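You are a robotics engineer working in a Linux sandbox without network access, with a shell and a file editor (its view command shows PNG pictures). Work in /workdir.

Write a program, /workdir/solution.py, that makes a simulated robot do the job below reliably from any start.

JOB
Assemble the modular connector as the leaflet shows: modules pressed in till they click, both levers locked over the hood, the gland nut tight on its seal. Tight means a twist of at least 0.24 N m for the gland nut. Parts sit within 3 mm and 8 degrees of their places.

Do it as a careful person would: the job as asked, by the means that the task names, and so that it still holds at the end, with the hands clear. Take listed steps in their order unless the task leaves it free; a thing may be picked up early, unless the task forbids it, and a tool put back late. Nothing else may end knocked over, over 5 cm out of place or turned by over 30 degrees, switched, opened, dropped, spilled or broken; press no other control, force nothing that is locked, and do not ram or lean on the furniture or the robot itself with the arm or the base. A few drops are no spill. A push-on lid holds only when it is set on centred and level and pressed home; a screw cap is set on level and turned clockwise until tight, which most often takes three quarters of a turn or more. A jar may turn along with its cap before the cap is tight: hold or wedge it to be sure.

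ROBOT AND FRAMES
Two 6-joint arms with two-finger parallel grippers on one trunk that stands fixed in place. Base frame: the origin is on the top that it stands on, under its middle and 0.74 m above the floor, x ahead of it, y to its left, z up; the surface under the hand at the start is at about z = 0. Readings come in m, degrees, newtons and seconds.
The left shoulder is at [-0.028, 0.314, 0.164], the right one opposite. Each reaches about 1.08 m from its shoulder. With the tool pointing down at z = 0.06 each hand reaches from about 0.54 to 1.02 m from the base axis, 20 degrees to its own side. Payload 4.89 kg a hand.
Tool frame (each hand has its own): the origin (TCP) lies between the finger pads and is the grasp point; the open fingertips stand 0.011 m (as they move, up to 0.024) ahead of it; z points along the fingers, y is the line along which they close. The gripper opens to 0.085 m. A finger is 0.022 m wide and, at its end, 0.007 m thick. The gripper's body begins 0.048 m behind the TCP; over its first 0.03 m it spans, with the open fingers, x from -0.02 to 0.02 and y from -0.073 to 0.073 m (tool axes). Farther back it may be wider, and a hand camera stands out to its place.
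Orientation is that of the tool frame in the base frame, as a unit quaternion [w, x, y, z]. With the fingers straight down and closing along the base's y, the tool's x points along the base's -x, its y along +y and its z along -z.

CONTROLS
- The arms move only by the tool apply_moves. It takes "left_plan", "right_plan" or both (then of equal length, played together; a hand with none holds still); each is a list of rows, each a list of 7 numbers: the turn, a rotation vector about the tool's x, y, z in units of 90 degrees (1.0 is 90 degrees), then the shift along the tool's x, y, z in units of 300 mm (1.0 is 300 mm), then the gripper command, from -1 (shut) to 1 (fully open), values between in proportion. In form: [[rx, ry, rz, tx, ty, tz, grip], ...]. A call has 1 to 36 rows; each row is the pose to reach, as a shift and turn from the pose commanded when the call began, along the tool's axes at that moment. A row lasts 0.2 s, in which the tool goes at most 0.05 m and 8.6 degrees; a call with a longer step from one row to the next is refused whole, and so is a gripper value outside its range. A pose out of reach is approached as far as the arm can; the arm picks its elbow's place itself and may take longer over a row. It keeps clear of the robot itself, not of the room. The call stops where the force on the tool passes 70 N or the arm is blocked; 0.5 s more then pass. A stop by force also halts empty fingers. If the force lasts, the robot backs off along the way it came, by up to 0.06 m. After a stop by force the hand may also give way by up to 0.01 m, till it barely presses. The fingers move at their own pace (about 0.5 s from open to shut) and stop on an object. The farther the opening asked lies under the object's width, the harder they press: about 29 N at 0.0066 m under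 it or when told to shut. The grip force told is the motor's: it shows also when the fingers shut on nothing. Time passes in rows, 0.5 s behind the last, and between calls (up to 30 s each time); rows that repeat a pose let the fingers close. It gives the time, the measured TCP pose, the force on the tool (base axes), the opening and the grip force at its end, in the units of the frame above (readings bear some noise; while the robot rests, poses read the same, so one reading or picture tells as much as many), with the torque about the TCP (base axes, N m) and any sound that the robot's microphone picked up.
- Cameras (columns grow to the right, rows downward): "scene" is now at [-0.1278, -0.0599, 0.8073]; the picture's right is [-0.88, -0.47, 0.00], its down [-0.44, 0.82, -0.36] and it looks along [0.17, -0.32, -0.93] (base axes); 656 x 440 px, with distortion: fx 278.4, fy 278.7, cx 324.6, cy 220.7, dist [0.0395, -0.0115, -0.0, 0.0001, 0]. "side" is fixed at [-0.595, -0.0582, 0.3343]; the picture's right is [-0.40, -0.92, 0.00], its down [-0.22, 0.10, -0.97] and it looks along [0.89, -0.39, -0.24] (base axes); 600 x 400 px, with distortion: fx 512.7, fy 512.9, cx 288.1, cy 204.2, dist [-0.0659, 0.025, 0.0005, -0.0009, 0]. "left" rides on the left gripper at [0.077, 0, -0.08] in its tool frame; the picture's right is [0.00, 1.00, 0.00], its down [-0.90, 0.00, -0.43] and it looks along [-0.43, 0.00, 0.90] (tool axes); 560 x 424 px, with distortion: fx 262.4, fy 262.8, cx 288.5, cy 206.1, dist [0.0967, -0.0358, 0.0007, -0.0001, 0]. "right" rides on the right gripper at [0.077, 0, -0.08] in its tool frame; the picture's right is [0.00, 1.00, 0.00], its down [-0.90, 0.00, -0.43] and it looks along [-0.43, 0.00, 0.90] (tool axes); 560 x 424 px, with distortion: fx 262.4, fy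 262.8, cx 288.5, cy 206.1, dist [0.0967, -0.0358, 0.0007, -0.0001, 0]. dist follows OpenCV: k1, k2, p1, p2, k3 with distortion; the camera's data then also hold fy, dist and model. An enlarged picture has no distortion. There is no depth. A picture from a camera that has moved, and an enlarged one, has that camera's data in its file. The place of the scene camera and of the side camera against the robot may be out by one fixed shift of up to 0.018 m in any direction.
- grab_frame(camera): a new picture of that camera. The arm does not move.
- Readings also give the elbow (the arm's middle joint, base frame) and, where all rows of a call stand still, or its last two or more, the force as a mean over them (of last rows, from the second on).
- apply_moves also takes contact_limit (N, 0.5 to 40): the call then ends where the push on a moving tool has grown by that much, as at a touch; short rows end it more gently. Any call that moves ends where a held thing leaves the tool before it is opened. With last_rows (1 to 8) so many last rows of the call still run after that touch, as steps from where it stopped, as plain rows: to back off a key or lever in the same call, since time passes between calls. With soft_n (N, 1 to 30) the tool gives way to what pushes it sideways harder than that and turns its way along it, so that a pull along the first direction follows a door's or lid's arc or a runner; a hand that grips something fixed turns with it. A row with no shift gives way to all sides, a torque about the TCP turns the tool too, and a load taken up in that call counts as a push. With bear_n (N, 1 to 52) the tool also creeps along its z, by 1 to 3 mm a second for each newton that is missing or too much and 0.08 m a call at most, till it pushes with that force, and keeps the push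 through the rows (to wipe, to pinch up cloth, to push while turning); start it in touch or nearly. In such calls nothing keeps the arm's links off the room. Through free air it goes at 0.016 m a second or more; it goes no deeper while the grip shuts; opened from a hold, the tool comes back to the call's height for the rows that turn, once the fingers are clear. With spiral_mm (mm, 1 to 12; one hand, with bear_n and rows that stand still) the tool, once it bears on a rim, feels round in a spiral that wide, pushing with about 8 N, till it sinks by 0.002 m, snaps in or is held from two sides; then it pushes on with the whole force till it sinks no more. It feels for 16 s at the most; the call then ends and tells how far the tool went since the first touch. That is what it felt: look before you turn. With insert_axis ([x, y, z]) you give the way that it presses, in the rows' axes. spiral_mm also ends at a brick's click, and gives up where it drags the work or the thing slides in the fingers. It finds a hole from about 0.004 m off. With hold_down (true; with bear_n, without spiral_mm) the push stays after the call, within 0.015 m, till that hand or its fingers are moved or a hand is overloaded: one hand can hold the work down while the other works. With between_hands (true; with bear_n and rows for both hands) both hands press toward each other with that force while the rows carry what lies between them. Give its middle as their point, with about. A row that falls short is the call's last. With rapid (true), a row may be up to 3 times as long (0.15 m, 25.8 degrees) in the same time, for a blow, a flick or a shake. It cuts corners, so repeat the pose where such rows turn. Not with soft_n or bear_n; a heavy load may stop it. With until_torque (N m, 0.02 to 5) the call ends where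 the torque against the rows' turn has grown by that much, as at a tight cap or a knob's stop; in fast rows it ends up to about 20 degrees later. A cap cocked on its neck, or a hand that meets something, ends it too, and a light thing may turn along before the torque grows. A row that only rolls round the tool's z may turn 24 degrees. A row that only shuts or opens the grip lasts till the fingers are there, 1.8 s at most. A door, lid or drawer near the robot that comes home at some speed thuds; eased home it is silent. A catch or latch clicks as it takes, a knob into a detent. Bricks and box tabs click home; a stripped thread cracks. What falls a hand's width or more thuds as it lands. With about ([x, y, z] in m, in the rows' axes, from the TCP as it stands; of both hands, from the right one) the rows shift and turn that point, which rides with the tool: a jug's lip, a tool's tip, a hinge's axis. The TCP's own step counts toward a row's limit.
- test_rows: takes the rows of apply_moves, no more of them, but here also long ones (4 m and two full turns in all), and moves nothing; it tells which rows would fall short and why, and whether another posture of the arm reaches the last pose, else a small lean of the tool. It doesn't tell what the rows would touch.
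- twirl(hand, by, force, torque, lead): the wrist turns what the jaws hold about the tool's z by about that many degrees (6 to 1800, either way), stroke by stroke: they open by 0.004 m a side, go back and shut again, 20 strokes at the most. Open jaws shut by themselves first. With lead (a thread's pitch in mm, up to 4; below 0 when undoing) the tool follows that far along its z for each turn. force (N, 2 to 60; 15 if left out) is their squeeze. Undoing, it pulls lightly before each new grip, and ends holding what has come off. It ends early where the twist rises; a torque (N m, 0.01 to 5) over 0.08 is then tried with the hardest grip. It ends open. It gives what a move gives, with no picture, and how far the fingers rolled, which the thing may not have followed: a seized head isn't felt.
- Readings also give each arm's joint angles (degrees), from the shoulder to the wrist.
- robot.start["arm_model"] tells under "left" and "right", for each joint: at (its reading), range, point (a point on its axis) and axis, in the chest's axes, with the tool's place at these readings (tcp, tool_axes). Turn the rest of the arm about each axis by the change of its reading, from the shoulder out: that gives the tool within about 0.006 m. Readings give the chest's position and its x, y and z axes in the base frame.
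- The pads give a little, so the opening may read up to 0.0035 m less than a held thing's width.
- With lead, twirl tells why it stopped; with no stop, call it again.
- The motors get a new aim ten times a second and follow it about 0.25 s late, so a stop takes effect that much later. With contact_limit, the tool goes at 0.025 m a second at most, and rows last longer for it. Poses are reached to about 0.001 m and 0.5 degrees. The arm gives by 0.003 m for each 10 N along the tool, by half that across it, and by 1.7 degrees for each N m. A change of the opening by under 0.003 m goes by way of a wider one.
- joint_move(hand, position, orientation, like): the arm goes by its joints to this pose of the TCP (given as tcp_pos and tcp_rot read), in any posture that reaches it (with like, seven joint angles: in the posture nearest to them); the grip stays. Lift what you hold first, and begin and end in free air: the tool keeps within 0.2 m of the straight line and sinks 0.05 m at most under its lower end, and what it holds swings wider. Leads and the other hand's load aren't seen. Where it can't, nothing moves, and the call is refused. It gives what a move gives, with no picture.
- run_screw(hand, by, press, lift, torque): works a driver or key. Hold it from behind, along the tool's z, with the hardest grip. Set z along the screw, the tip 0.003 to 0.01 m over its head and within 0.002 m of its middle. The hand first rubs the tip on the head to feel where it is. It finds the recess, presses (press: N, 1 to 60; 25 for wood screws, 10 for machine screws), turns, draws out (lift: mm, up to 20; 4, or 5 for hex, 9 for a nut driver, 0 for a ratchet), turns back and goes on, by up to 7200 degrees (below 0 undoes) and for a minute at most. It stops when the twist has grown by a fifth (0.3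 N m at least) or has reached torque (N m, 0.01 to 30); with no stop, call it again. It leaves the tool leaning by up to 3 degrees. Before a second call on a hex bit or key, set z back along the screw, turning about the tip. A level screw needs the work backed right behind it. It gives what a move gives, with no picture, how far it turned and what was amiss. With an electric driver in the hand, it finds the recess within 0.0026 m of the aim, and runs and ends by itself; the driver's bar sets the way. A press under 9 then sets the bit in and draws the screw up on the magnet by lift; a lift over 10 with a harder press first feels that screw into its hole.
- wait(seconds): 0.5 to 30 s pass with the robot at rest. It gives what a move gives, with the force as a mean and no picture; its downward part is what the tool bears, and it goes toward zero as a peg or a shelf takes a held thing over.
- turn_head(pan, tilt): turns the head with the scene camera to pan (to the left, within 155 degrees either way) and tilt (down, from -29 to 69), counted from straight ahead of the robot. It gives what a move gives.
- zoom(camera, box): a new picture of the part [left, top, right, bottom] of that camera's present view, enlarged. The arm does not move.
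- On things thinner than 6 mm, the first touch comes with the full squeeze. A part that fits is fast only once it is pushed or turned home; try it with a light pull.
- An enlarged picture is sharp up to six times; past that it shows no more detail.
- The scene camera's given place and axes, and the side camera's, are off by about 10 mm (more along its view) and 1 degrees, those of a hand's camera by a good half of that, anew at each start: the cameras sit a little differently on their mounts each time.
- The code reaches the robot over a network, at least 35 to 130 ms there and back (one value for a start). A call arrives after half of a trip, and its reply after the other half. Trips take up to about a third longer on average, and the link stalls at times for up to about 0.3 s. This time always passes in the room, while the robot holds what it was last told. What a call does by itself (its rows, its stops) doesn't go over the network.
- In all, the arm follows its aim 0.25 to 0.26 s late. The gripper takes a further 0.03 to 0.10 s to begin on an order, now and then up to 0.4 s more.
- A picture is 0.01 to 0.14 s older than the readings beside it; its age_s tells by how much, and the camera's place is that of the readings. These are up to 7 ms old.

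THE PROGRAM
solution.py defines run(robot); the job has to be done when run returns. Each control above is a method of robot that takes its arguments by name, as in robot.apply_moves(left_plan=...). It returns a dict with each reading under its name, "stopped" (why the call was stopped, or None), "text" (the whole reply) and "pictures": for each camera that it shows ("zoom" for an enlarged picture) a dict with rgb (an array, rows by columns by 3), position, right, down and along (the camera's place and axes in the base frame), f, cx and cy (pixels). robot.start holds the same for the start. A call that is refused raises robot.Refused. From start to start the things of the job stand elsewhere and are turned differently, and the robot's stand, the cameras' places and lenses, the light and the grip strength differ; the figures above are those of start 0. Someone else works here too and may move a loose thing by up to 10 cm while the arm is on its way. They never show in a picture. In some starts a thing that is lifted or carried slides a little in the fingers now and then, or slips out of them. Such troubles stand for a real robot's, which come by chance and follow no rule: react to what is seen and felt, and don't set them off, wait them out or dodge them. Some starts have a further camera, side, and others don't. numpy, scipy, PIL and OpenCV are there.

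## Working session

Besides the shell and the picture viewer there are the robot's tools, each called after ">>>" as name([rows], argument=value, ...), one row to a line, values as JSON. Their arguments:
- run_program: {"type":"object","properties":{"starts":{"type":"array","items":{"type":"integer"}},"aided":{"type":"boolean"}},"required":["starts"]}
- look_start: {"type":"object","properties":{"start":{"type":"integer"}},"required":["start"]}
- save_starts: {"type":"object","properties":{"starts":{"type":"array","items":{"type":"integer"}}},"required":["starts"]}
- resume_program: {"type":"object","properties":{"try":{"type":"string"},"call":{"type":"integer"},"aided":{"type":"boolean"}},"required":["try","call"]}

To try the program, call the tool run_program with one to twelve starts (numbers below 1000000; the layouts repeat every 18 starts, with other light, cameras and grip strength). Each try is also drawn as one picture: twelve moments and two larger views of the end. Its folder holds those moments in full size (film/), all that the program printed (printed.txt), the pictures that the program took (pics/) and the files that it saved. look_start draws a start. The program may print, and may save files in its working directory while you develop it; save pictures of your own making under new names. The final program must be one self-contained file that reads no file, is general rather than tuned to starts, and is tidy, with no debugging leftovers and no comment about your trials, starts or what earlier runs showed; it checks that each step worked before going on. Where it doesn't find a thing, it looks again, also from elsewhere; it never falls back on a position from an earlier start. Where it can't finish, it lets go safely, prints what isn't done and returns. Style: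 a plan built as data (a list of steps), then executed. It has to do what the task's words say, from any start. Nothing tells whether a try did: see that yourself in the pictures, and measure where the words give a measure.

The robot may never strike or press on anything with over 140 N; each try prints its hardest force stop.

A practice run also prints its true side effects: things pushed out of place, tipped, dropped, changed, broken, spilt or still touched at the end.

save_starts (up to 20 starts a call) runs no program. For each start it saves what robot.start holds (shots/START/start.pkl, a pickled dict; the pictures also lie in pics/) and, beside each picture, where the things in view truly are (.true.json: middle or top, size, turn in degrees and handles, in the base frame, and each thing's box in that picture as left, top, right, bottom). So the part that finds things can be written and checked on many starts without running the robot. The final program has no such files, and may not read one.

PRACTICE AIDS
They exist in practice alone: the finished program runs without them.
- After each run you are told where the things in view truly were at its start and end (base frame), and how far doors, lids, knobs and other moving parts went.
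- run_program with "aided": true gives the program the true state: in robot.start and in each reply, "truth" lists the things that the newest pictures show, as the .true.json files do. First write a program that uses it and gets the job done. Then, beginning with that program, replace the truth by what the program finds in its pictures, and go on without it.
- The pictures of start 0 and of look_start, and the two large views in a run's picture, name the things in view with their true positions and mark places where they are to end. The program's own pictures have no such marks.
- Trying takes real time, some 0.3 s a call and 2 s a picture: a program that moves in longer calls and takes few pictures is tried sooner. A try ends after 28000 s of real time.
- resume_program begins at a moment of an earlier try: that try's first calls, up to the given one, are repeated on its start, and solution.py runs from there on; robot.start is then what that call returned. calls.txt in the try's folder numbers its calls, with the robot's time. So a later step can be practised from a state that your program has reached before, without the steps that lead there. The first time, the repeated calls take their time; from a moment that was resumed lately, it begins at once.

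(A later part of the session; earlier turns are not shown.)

View /workdir/tmp/scene_0.jpg

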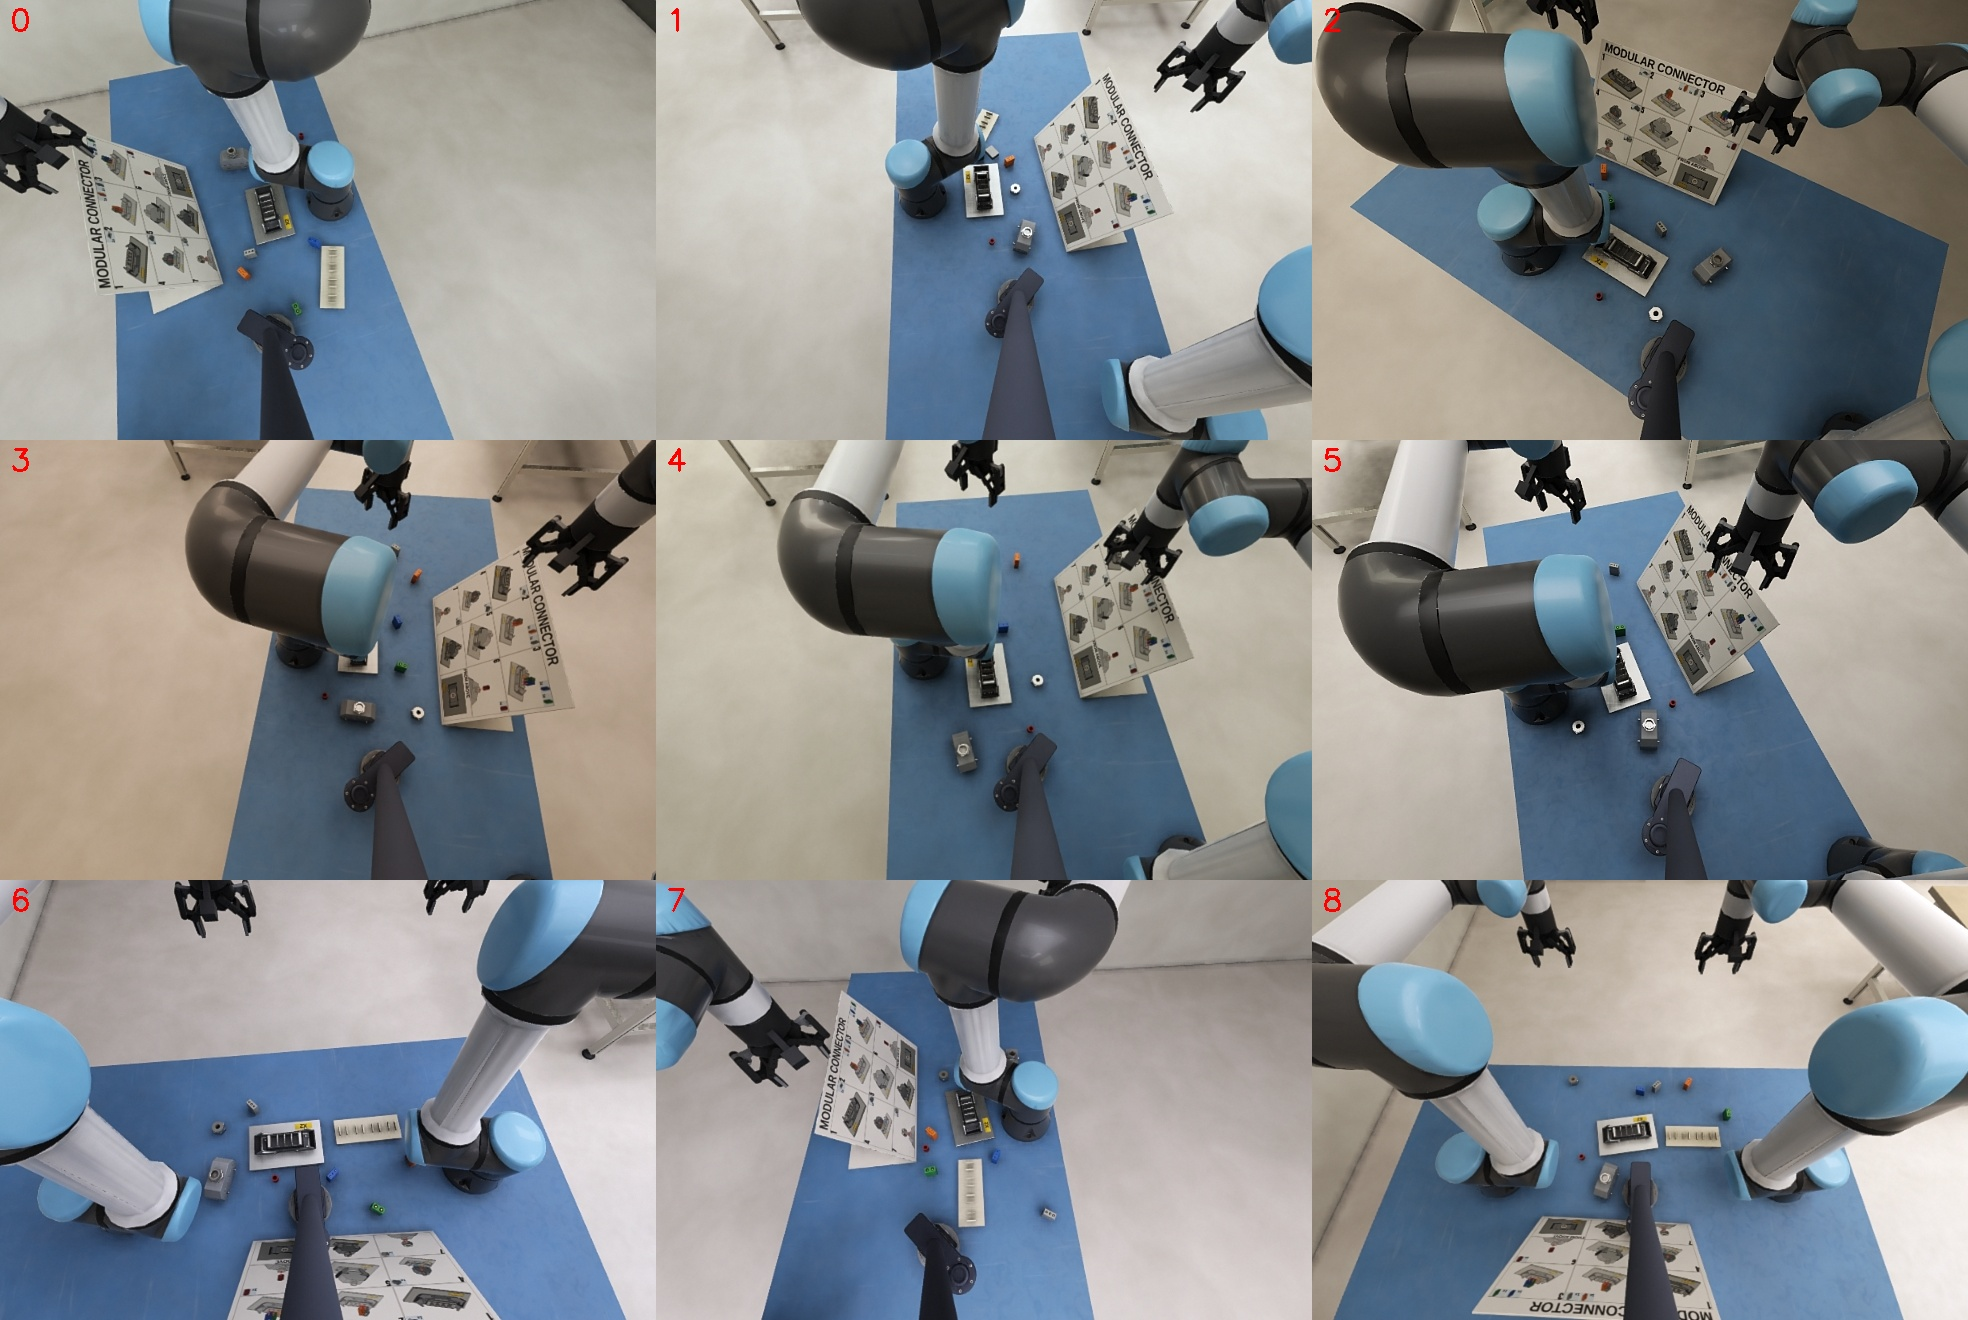

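View /workdir/tmp/scene_1.jpg

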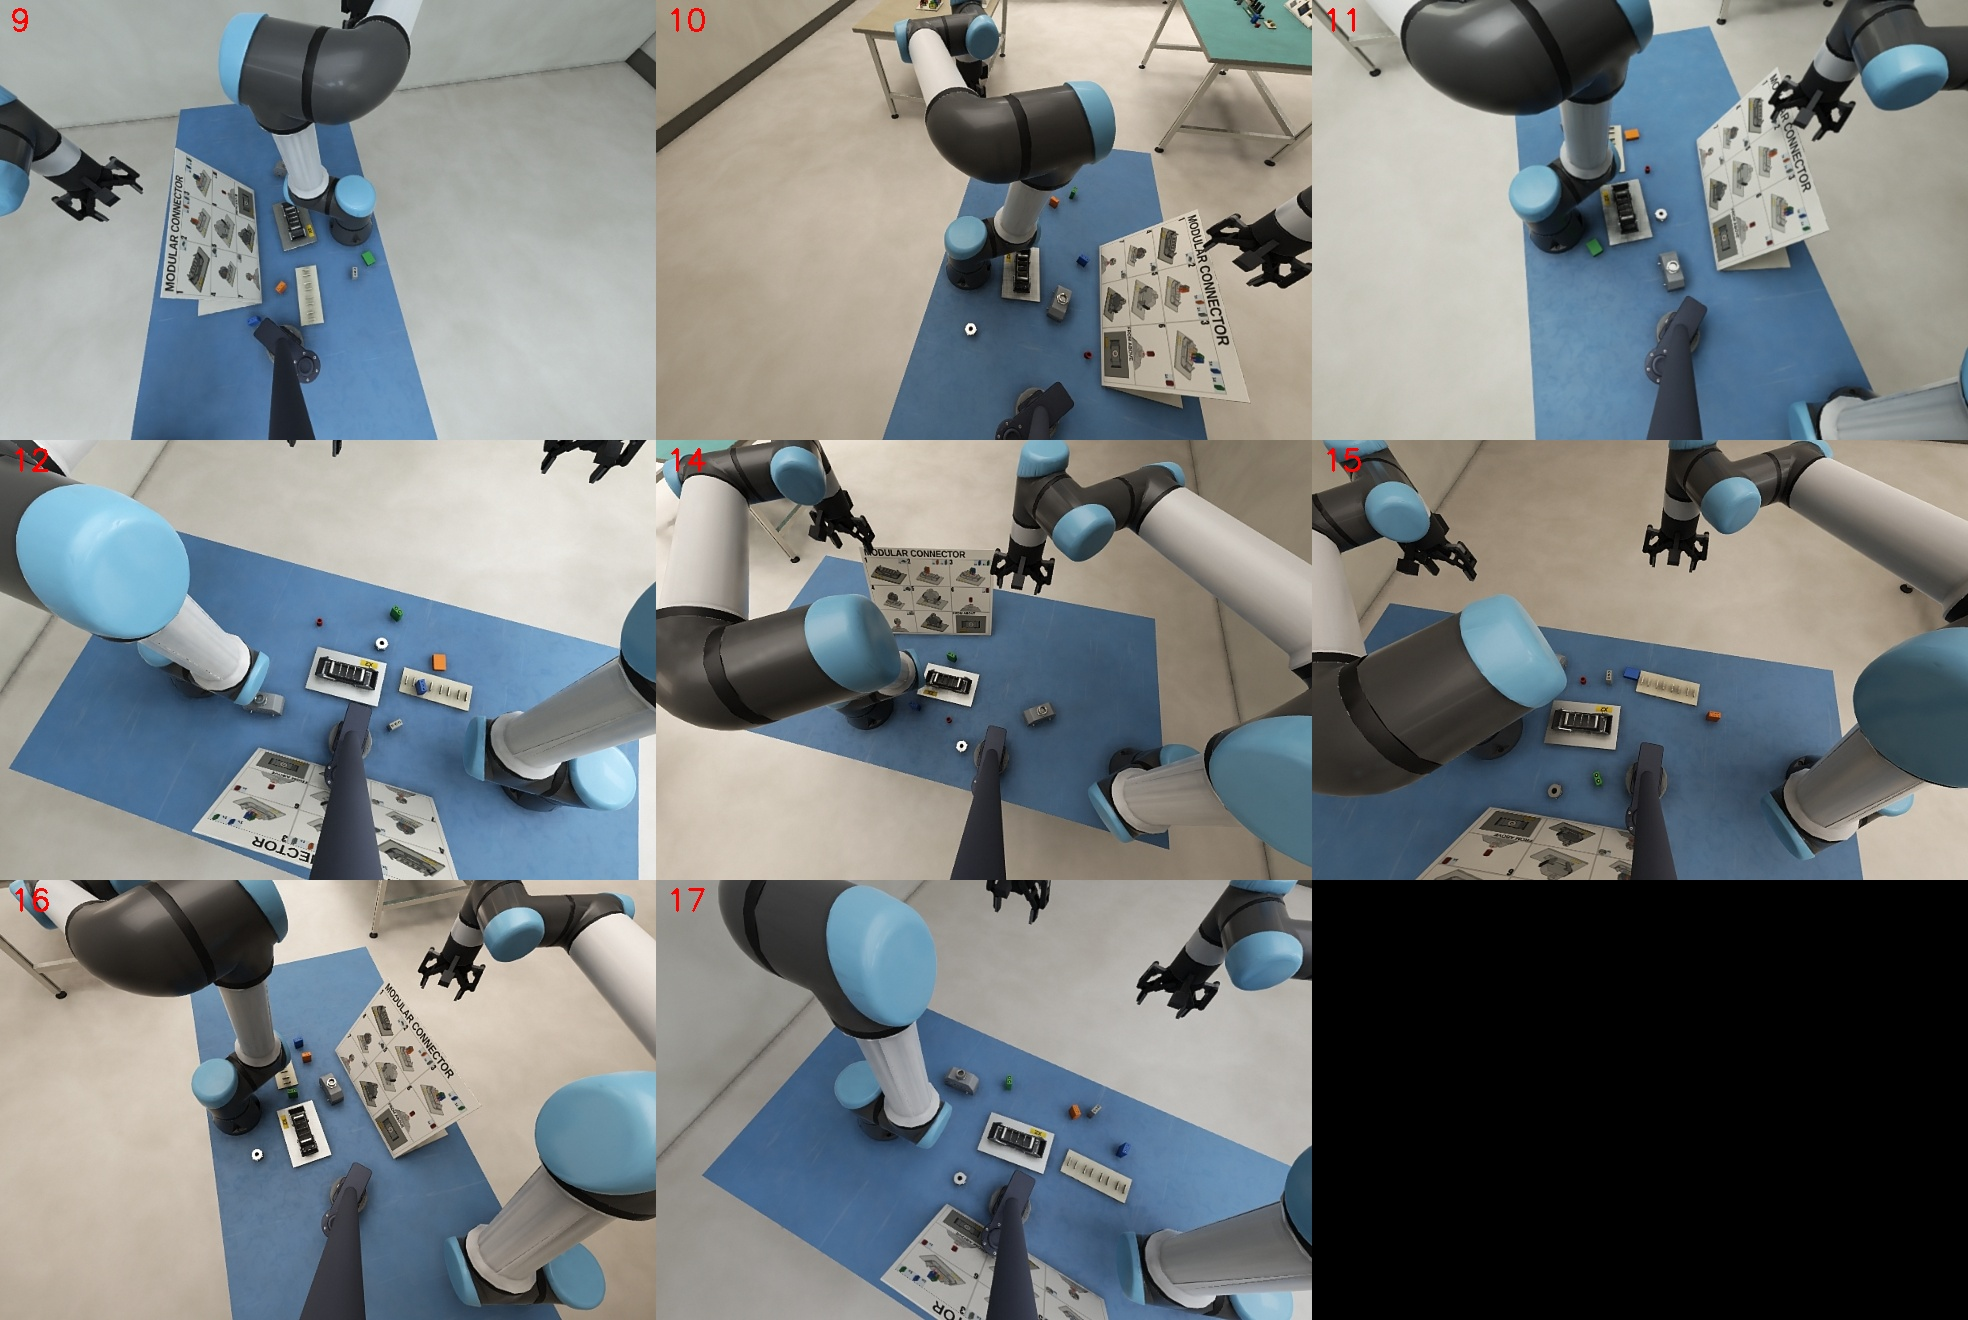

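View /workdir/tmp/side_0.jpg

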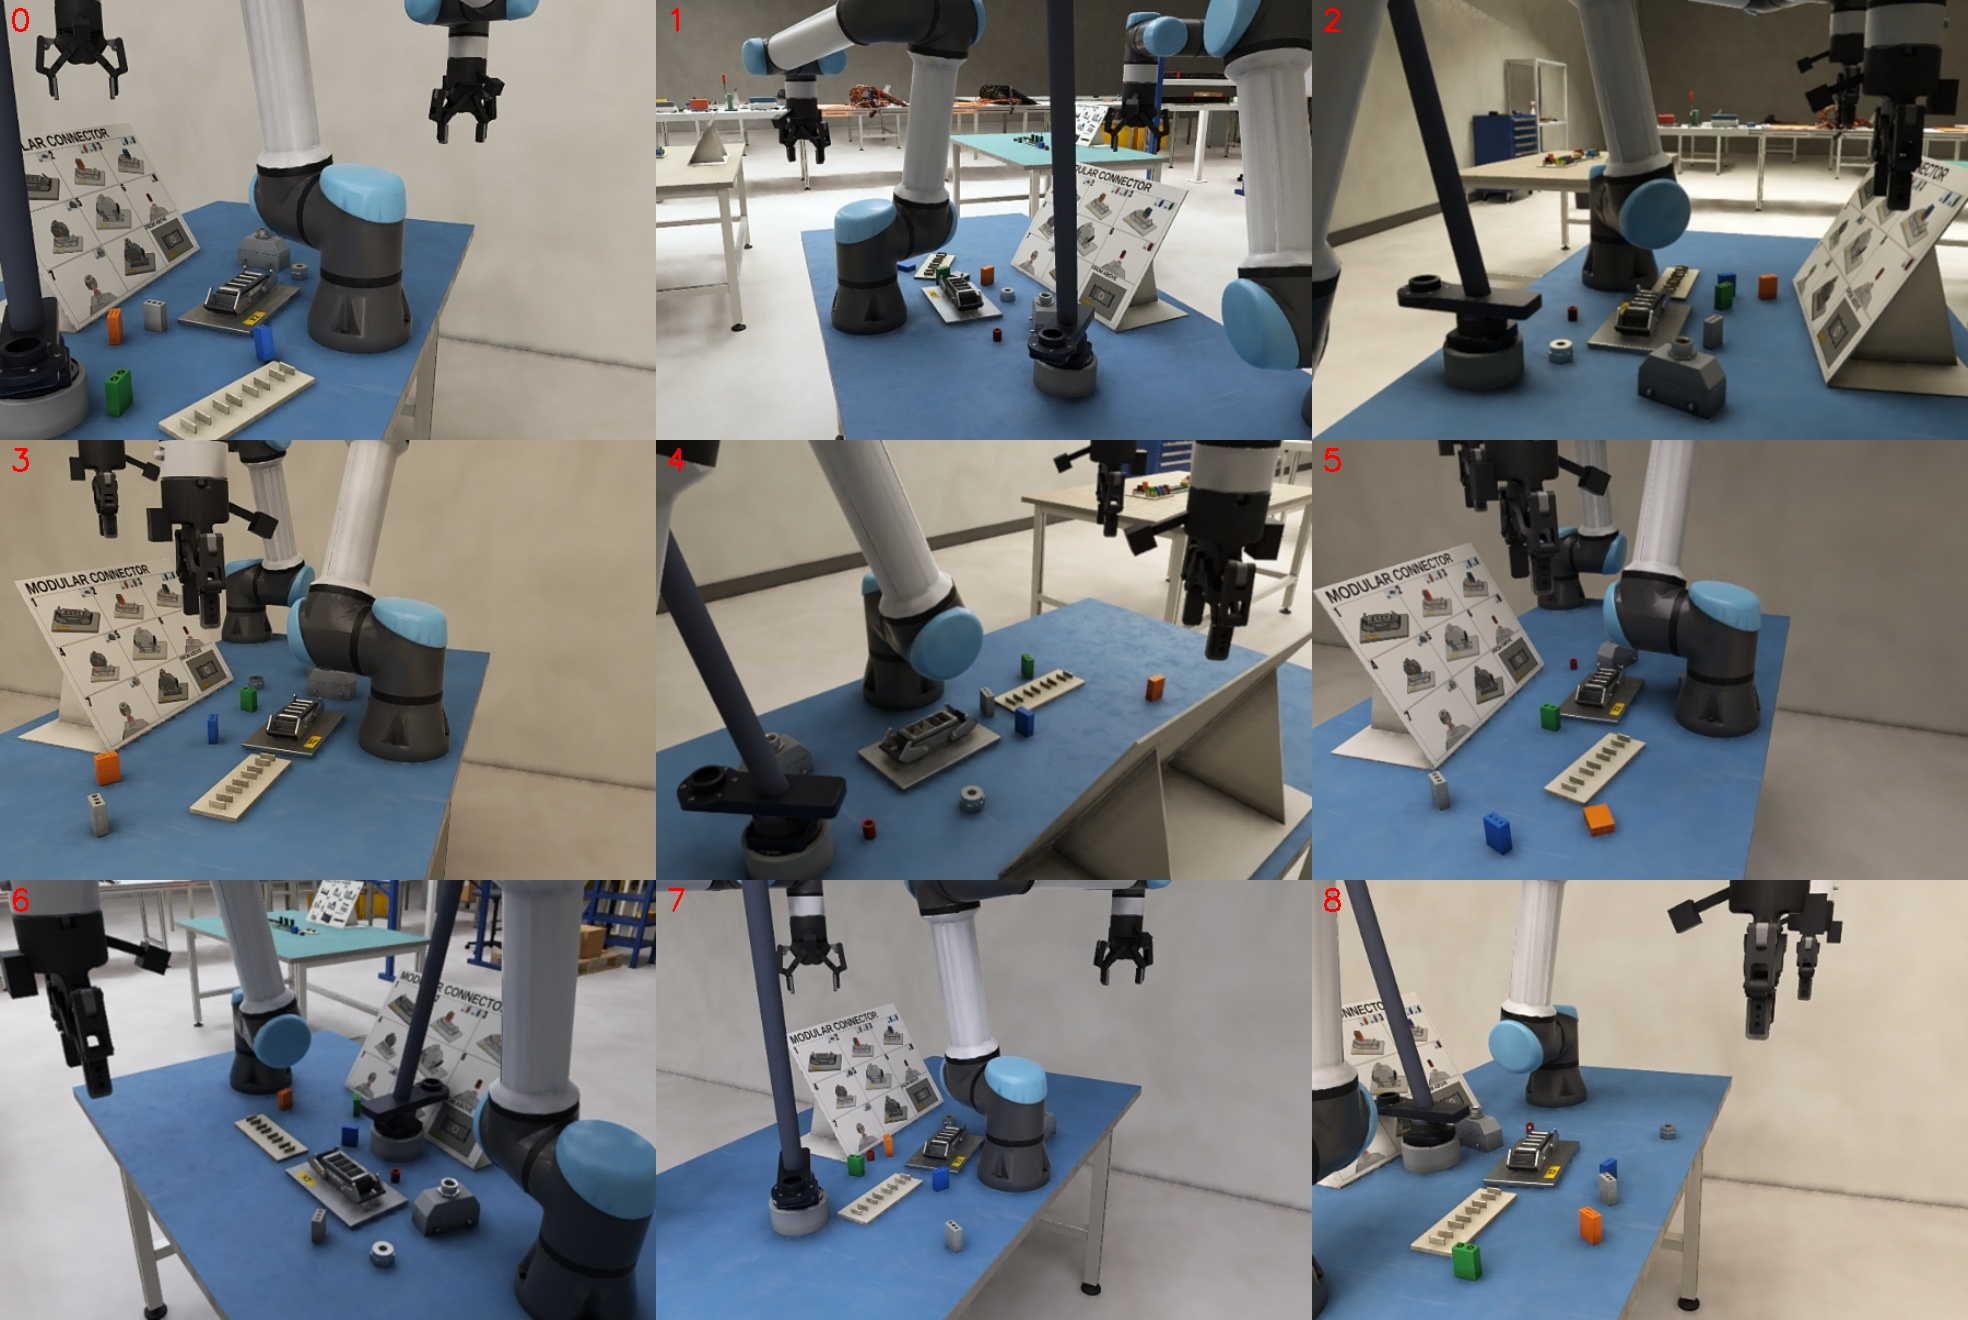

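```bash
cd /workdir && cat > solution.py <<'EOF'
import numpy as np, cv2, json
def run(robot):
    s=robot.start
    print(s.keys())
    print(s.get('truth'))
    print([a for a in dir(robot) if not a.startswith('__')])
    p=s['pictures']['scene']
    def save(n,r):
        z=r['pictures']['zoom']; cv2.imwrite(n+'.png',z['rgb'][:,:,::-1]); print(n,z['rgb'].shape,{k:v for k,v in z.items() if k!='rgb'}); print(r['text']); print(r.keys())
    save('leaf',robot.zoom(camera='scene',box=[200,100,345,200]))
    for i in range(3):
        for j in range(3):
            x0=207+j*43; y0=113+i*27
            save(f'leaf{i}{j}',robot.zoom(camera='scene',box=[x0-3,y0-2,x0+48,y0+31]))
    save('hous',robot.zoom(camera='scene',box=[255,215,330,270]))
    r=robot.turn_head(pan=0,tilt=69); print(r['text']); print(r['pictures'].keys()); print(r.get('truth'))
    r=robot.grab_frame(camera='left'); print(r['text']); print(r['pictures'].keys())
    r=robot.apply_moves(left_plan=[[0,0,0,0,0,-0.1,1]]); print(r['text']); print(r['pictures'].keys()); print(r.keys())
    r=robot.test_rows(left_plan=[[0,0,0,0,0,-0.1,1],[0,0,0,1,0,0.7,1],[0,0,0,1,-1,0.7,1]]); print(r['text']); print(r.keys())
EOF
```

```text
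(no output)
```

>>> run_program(starts=[14], aided=true)

```text
start 14: the program ran to its end; ended at 3 s after 15 calls; force stops 0; side effects: none; picture: runs/002_start14/film.png
truly, at the start (base frame, m): connector housing middle [0.195, 0.192, 0.024], turned -90.0 degrees; connector hood middle [0.163, -0.12, 0.037], turned 122.0 degrees; gland seal middle [0.078, 0.155, 0.011], turned -123.0 degrees; grey power module middle [0.229, 0.426, 0.021], turned 145.0 degrees; orange signal module middle [0.275, 0.515, 0.021], turned 108.0 degrees; green data module middle [0.291, 0.209, 0.021], turned -13.0 degrees; blue air module middle [0.093, 0.272, 0.021], turned -6.0 degrees; gland nut middle [0.01, 0.093, 0.011], turned 28.0 degrees; leaflet middle [0.469, 0.321, 0.133], turned -77.0 degrees; right locking lever middle [0.195, 0.133, 0.026], turned to 50.0 degrees (shut 0.0, open 50.0); module board middle [0.17, 0.42, 0.009], turned -90.0 degrees; left locking lever middle [0.195, 0.252, 0.026], turned to 50.0 degrees (shut 0.0, open 50.0)
truly, at the end (base frame, m): connector housing middle [0.195, 0.192, 0.024], turned -90.0 degrees; connector hood middle [0.163, -0.12, 0.037], turned 122.0 degrees; gland seal middle [0.078, 0.155, 0.011], turned -123.0 degrees; grey power module middle [0.229, 0.426, 0.021], turned 145.0 degrees; orange signal module middle [0.275, 0.515, 0.021], turned 108.0 degrees; green data module middle [0.291, 0.209, 0.021], turned -13.0 degrees; blue air module middle [0.093, 0.272, 0.021], turned -6.0 degrees; gland nut middle [0.01, 0.093, 0.011], turned 28.0 degrees; leaflet middle [0.469, 0.321, 0.133], turned -77.0 degrees; right locking lever middle [0.195, 0.133, 0.026], turned to 50.0 degrees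 (shut 0.0, open 50.0); left locking lever middle [0.195, 0.252, 0.026], turned to 50.0 degrees (shut 0.0, open 50.0); module board middle [0.17, 0.42, 0.009], turned -90.0 degrees
truly, parts that move: right locking lever turns from 0 (shut) to 50 (open) degrees: 50 at the start, 50 to 50 on the way, 50 at the end; left locking lever turns from 0 (shut) to 50 (open) degrees: 50 at the start, 50 to 50 on the way, 50 at the end
'centre': [0.093, 0.272, 0.021], 'size': [0.015, 0.03, 0.042], 'yaw': -6.0, 'tilt': 0, 'foot_top_z': [0.0, 0.042]}, {'name': 'gland nut', 'centre': [0.01, 0.093, 0.011], 'size': [0.03, 0.035, 0.022], 'yaw': 28.0, 'tilt': 0, 'foot_top_z': [0.0, 0.023]}, {'name': 'leaflet', 'centre': [0.469, 0.321, 0.133], 'size': [0.42, 0.193, 0.265], 'yaw': -77.0, 'tilt': 0, 'foot_top_z': [0.0, 0.265]}, {'name': 'right locking lever', 'centre': [0.195, 0.133, 0.026], 'handles': [[0.195, 0.121, 0.025]], 'moves': 'turns', 'axis': [1.0, 0.0, 0.0], 'pivot': [0.195, 0.164, 0.024], 'now': 50.0, 'shut_open': [0.0, 50.0]}, {'name': 'module board', 'centre': [0.17, 0.42, 0.009], 'size': [0.176, 0.068, 0.018], 'yaw': -90.0, 'tilt': 0, 'foot_top_z': [0.0, 0.018]}, {'name': 'left locking lever', 'centre': [0.195, 0.252, 0.026], 'handles': [[0.195, 0.264, 0.025]], 'moves': 'turns', 'axis': [-1.0, 0.0, 0.0], 'pivot': [0.195, 0.22, 0.024], 'now': 50.0, 'shut_open': [0.0, 50.0]}]
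taken
dict_keys(['left'])
t: 3.1
left_tcp_pos: [0.4181, 0.4968, 0.3517]
left_tcp_rot: [0.001, 0.0, 1.0, 0.001]
left_contact_force: [0.0, 0.3, 0.0]
left_moment: [-0.02, 0.01, -0.01]
left_grip_width: 0.0853
left_finger_force: 0.0
left_joint angles: [-33.6, -20.7, 0.0, 106.0, 85.4, 90.0, -33.6]
left_elbow: [-0.0629, 0.3286, 0.5613]
right_tcp_pos: [0.3875, 0.0276, 0.3225]
right_tcp_rot: [0.0, 0.0, 1.0, 0.0]
right_contact_force: [-0.5, -0.1, 0.5]
right_moment: [0.02, 0.05, 0.01]
right_grip_width: 0.0854
right_finger_force: 0.1
right_joint angles: [39.8, 6.3, 0.0, 86.9, 93.2, 90.0, 39.8]
right_elbow: [0.0936, -0.3864, 0.5856]
left joints allow a turn about the tool's z of: [140.0, -200.0]
chest position: [0.0, -0.0001, 0.1642]
chest axes: [[1.0, 0.0, 0.0], [0.0, 1.0, 0.0], [0.0, 0.0, 1.0]]
head pan, tilt: [0.1, 68.7]
dict_keys([])
dict_keys(['stopped', 'text', 't', 'left_tcp_pos', 'left_tcp_rot', 'left_contact_force', 'left_moment', 'left_grip_width', 'left_finger_force', 'left_joint angles', 'left_elbow', 'right_tcp_pos', 'right_tcp_rot', 'right_contact_force', 'right_moment', 'right_grip_width', 'right_finger_force', 'right_joint angles', 'right_elbow', "left joints allow a turn about the tool's z of", 'chest position', 'chest axes', 'head pan, tilt', 'truth', 'pictures'])
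left hand would fall short: row 2, 3 (row 2: the arm would meet the robot's body; short by 0.156 m and 0.0 degrees; another posture of the arm reaches the last pose)
dict_keys(['stopped', 'text', 'left hand would fall short', 'truth', 'pictures'])
```

```bash
cd /workdir/runs/002_start14 && ls -R . && cut -c1-700 printed.txt | head -12 && cat calls.txt; cat pics/001*.json
```

```text
.:
calls.txt
film
film.png
hous.png
leaf.png
leaf00.png
leaf01.png
leaf02.png
leaf10.png
leaf11.png
leaf12.png
leaf20.png
leaf21.png
leaf22.png
pics
printed.txt
solution.py

./film:
00_0s.png
01_0s.png
02_0s.png
03_0s.png
04_0s.png
05_0s.png
06_3s.png
07_3s.png
08_3s.png
09_3s.png
10_3s.png
11_3s.png

./pics:
000_left.json
000_left.png
000_right.json
000_right.png
000_scene.json
000_scene.png
000_side.json
000_side.png
001_zoom.json
001_zoom.png
002_zoom.json
002_zoom.png
003_zoom.json
003_zoom.png
004_zoom.json
004_zoom.png
005_zoom.json
005_zoom.png
006_zoom.json
006_zoom.png
007_zoom.json
007_zoom.png
008_zoom.json
008_zoom.png
009_zoom.json
009_zoom.png
010_zoom.json
010_zoom.png
011_zoom.json
011_zoom.png
013_left.json
013_left.png
dict_keys(['stopped', 'text', 't', 'left_tcp_pos', 'left_tcp_rot', 'left_contact_force', 'left_moment', 'left_grip_width', 'left_finger_force', 'left_joint angles', 'left_elbow', 'right_tcp_pos', 'right_tcp_rot', 'right_contact_force', 'right_moment', 'right_grip_width', 'right_finger_force', 'right_joint angles', 'right_elbow', 'chest position', 'chest axes', 'head pan, tilt', 'truth', 'pictures', 'arm_model'])
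[{'name': 'connector housing', 'centre': [0.195, 0.192, 0.024], 'size': [0.19, 0.12, 0.047], 'yaw': -90.0, 'tilt': 0, 'foot_top_z': [0.0, 0.047]}, {'name': 'connector hood', 'centre': [0.163, -0.12, 0.037], 'size': [0.094, 0.055, 0.074], 'yaw': 122.0, 'tilt': 0, 'foot_top_z': [0.0, 0.074]}, {'name': 'gland seal', 'centre': [0.078, 0.155, 0.011], 'size': [0.016, 0.016, 0.021], 'yaw': -123.0, 'tilt': 0, 'foot_top_z': [0.0, 0.021]}, {'name': 'grey power module', 'centre': [0.229, 0.426, 0.021], 'size': [0.015, 0.03, 0.042], 'yaw': 145.0, 'tilt': 0, 'foot_top_z': [0.0, 0.042]}, {'name': 'orange signal module', 'centre': [0.275, 0.515, 0.021], 'size': [0.015, 0.03, 0.042], 'yaw': 108.0, 'tilt': 0
['Refused', '_answer', '_n', 'start']
leaf (444, 656, 3) {'position': array([-0.0854,  0.0181,  0.8136]), 'right': array([ 0.2348, -0.972 ,  0.    ]), 'down': array([-0.8722, -0.2107, -0.4415]), 'along': array([ 0.4292,  0.1037, -0.8973]), 'f': 1147.6, 'cx': 558.9, 'cy': 535.4, 'age_s': 0.027}
4.48 times; it has an f, cx and cy of its own
dict_keys(['stopped', 'text', '4.48 times; it has an f, cx and cy of its own', 'truth', 'pictures'])
leaf00 (444, 656, 3) {'position': array([-0.0854,  0.0181,  0.8136]), 'right': array([ 0.2348, -0.972 ,  0.    ]), 'down': array([-0.8722, -0.2107, -0.4415]), 'along': array([ 0.4291,  0.1037, -0.8973]), 'f': 3336.6, 'cx': 1553.7, 'cy': 1422.2, 'age_s': 0.05}
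13.02 times; it has an f, cx and cy of its own
dict_keys(['stopped', 'text', '13.02 times; it has an f, cx and cy of its own', 'truth', 'pictures'])
leaf01 (444, 656, 3) {'position': array([-0.0854,  0.0181,  0.8136]), 'right': array([ 0.2348, -0.972 ,  0.    ]), 'down': array([-0.8722, -0.2107, -0.4415]), 'along': array([ 0.4291,  0.1037, -0.8973]), 'f': 3315.6, 'cx': 997.3, 'cy': 1418.3, 'age_s': 0.04}
12.94 times; it has an f, cx and cy of its own
dict_keys(['stopped', 'text', '12.94 times; it has an f, cx and cy of its own', 'truth', 'pictures'])
1 0.1 s zoom
2 0.2 s zoom
3 0.2 s zoom
4 0.3 s zoom
5 0.4 s zoom
6 0.5 s zoom
7 0.6 s zoom
8 0.7 s zoom
9 0.8 s zoom
10 0.9 s zoom
11 1.0 s zoom
12 2.2 s turn_head
13 2.3 s grab_frame
14 3.1 s apply_moves
15 3.2 s test_rows
{"position": [-0.0854, 0.0181, 0.8136], "right": [0.2348, -0.972, 0.0], "down": [-0.8722, -0.2107, -0.4415], "along": [0.4292, 0.1037, -0.8973], "f": 1147.6, "cx": 558.9, "cy": 535.4, "age_s": 0.027}
```

```bash
cd /workdir/runs/002_start14 && python3 -c "
import cv2,numpy as np
g=np.vstack([np.hstack([cv2.imread(f'leaf{i}{j}.png') for j in range(3)]) for i in range(3)])
cv2.imwrite('/workdir/tmp/leaf.jpg',cv2.resize(g,None,fx=0.8,fy=0.8,interpolation=cv2.INTER_AREA))"
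```

```text
(no output)
```

View /workdir/tmp/leaf.jpg

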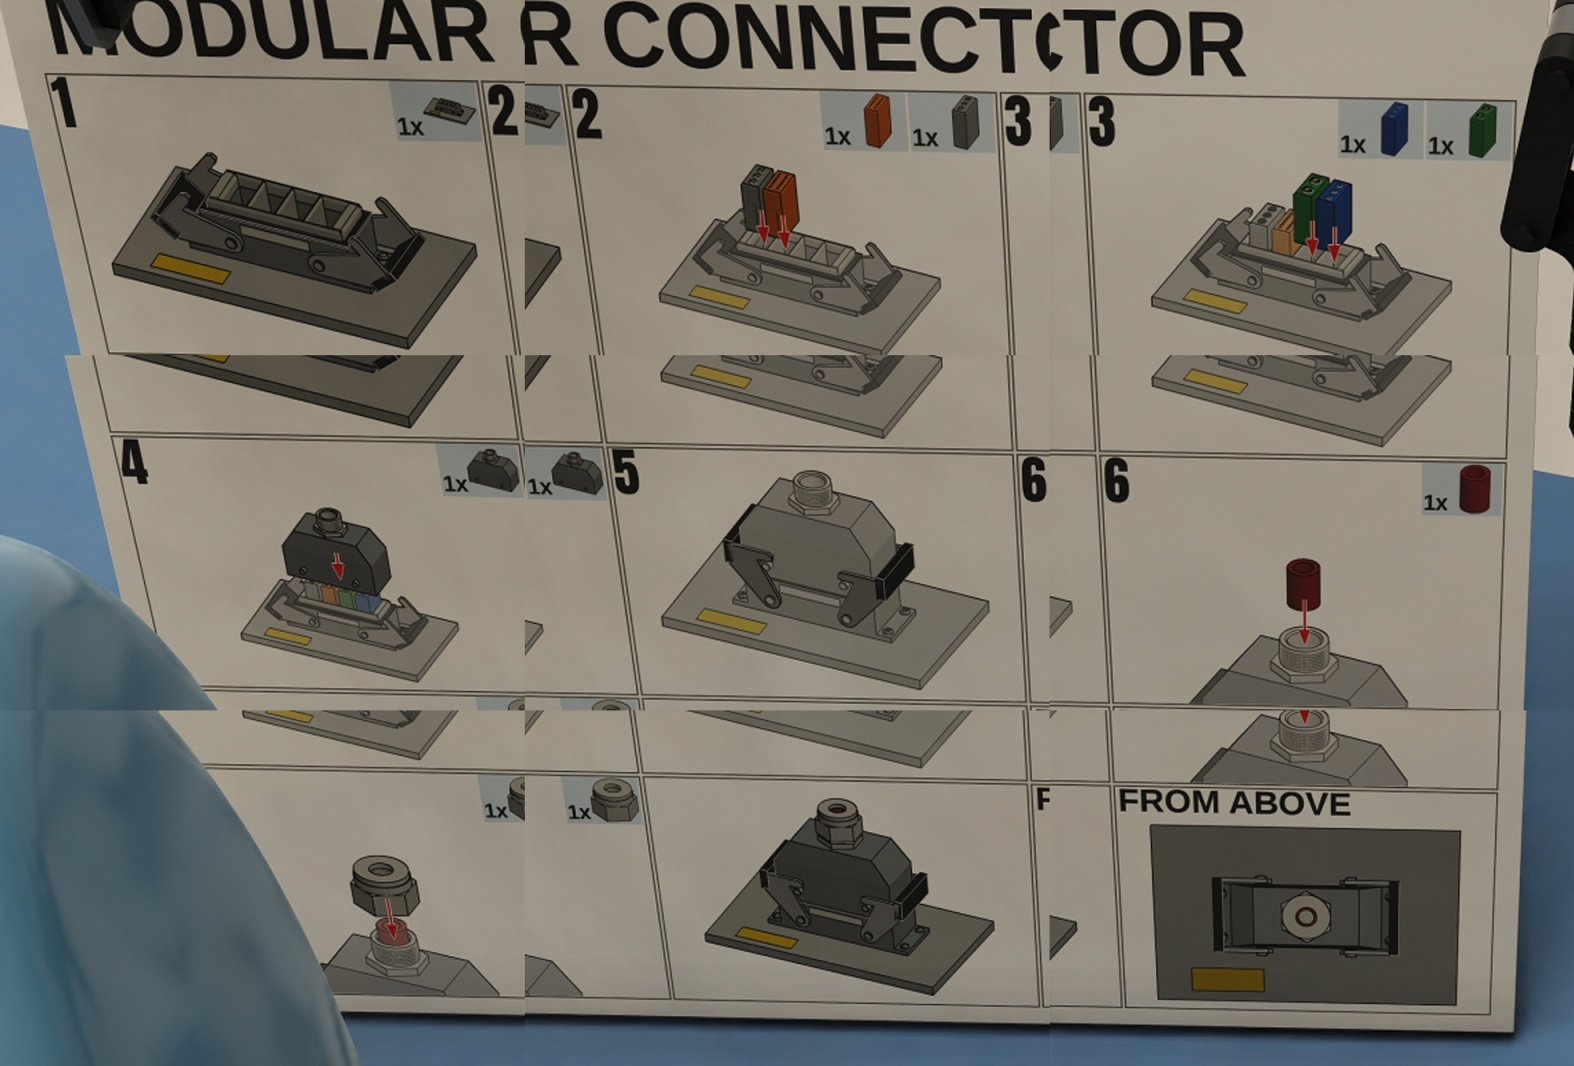

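View /workdir/runs/002_start14/hous.png

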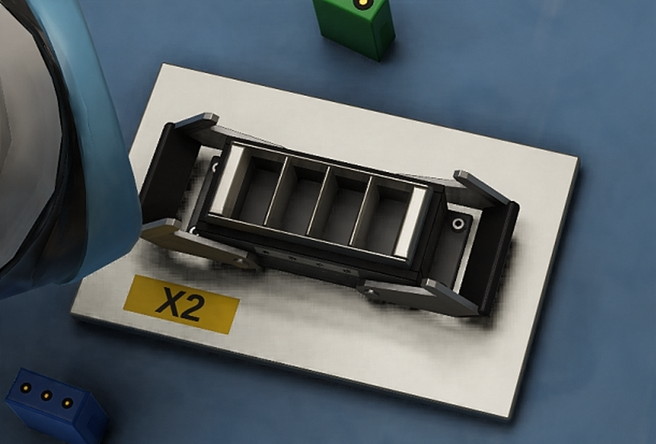

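>>> save_starts(starts=[18,19,20,23,27,29,30,31,33,36,37,49,67,1001])

```text
shots/18: start.pkl, pics/000_scene.true.json, pics/000_right.true.json, pics/000_left.true.json, pics/000_side.true.json
shots/19: start.pkl, pics/000_scene.true.json, pics/000_right.true.json, pics/000_left.true.json, pics/000_side.true.json
shots/20: start.pkl, pics/000_scene.true.json, pics/000_right.true.json, pics/000_left.true.json, pics/000_side.true.json
shots/23: start.pkl, pics/000_scene.true.json, pics/000_right.true.json, pics/000_left.true.json, pics/000_side.true.json
shots/27: start.pkl, pics/000_scene.true.json, pics/000_right.true.json, pics/000_left.true.json, pics/000_side.true.json
shots/29: start.pkl, pics/000_scene.true.json, pics/000_right.true.json, pics/000_left.true.json, pics/000_side.true.json
shots/30: start.pkl, pics/000_scene.true.json, pics/000_right.true.json, pics/000_left.true.json, pics/000_side.true.json
shots/31: start.pkl, pics/000_scene.true.json, pics/000_right.true.json, pics/000_left.true.json, pics/000_side.true.json
shots/33: start.pkl, pics/000_scene.true.json, pics/000_right.true.json, pics/000_left.true.json, pics/000_side.true.json
shots/36: start.pkl, pics/000_scene.true.json, pics/000_right.true.json, pics/000_left.true.json, pics/000_side.true.json
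shots/37: start.pkl, pics/000_scene.true.json, pics/000_right.true.json, pics/000_left.true.json, pics/000_side.true.json
shots/49: start.pkl, pics/000_scene.true.json, pics/000_right.true.json, pics/000_left.true.json, pics/000_side.true.json
shots/67: start.pkl, pics/000_scene.true.json, pics/000_right.true.json, pics/000_left.true.json, pics/000_side.true.json
shots/1001: start.pkl, pics/000_scene.true.json, pics/000_right.true.json, pics/000_left.true.json, pics/000_side.true.json
```

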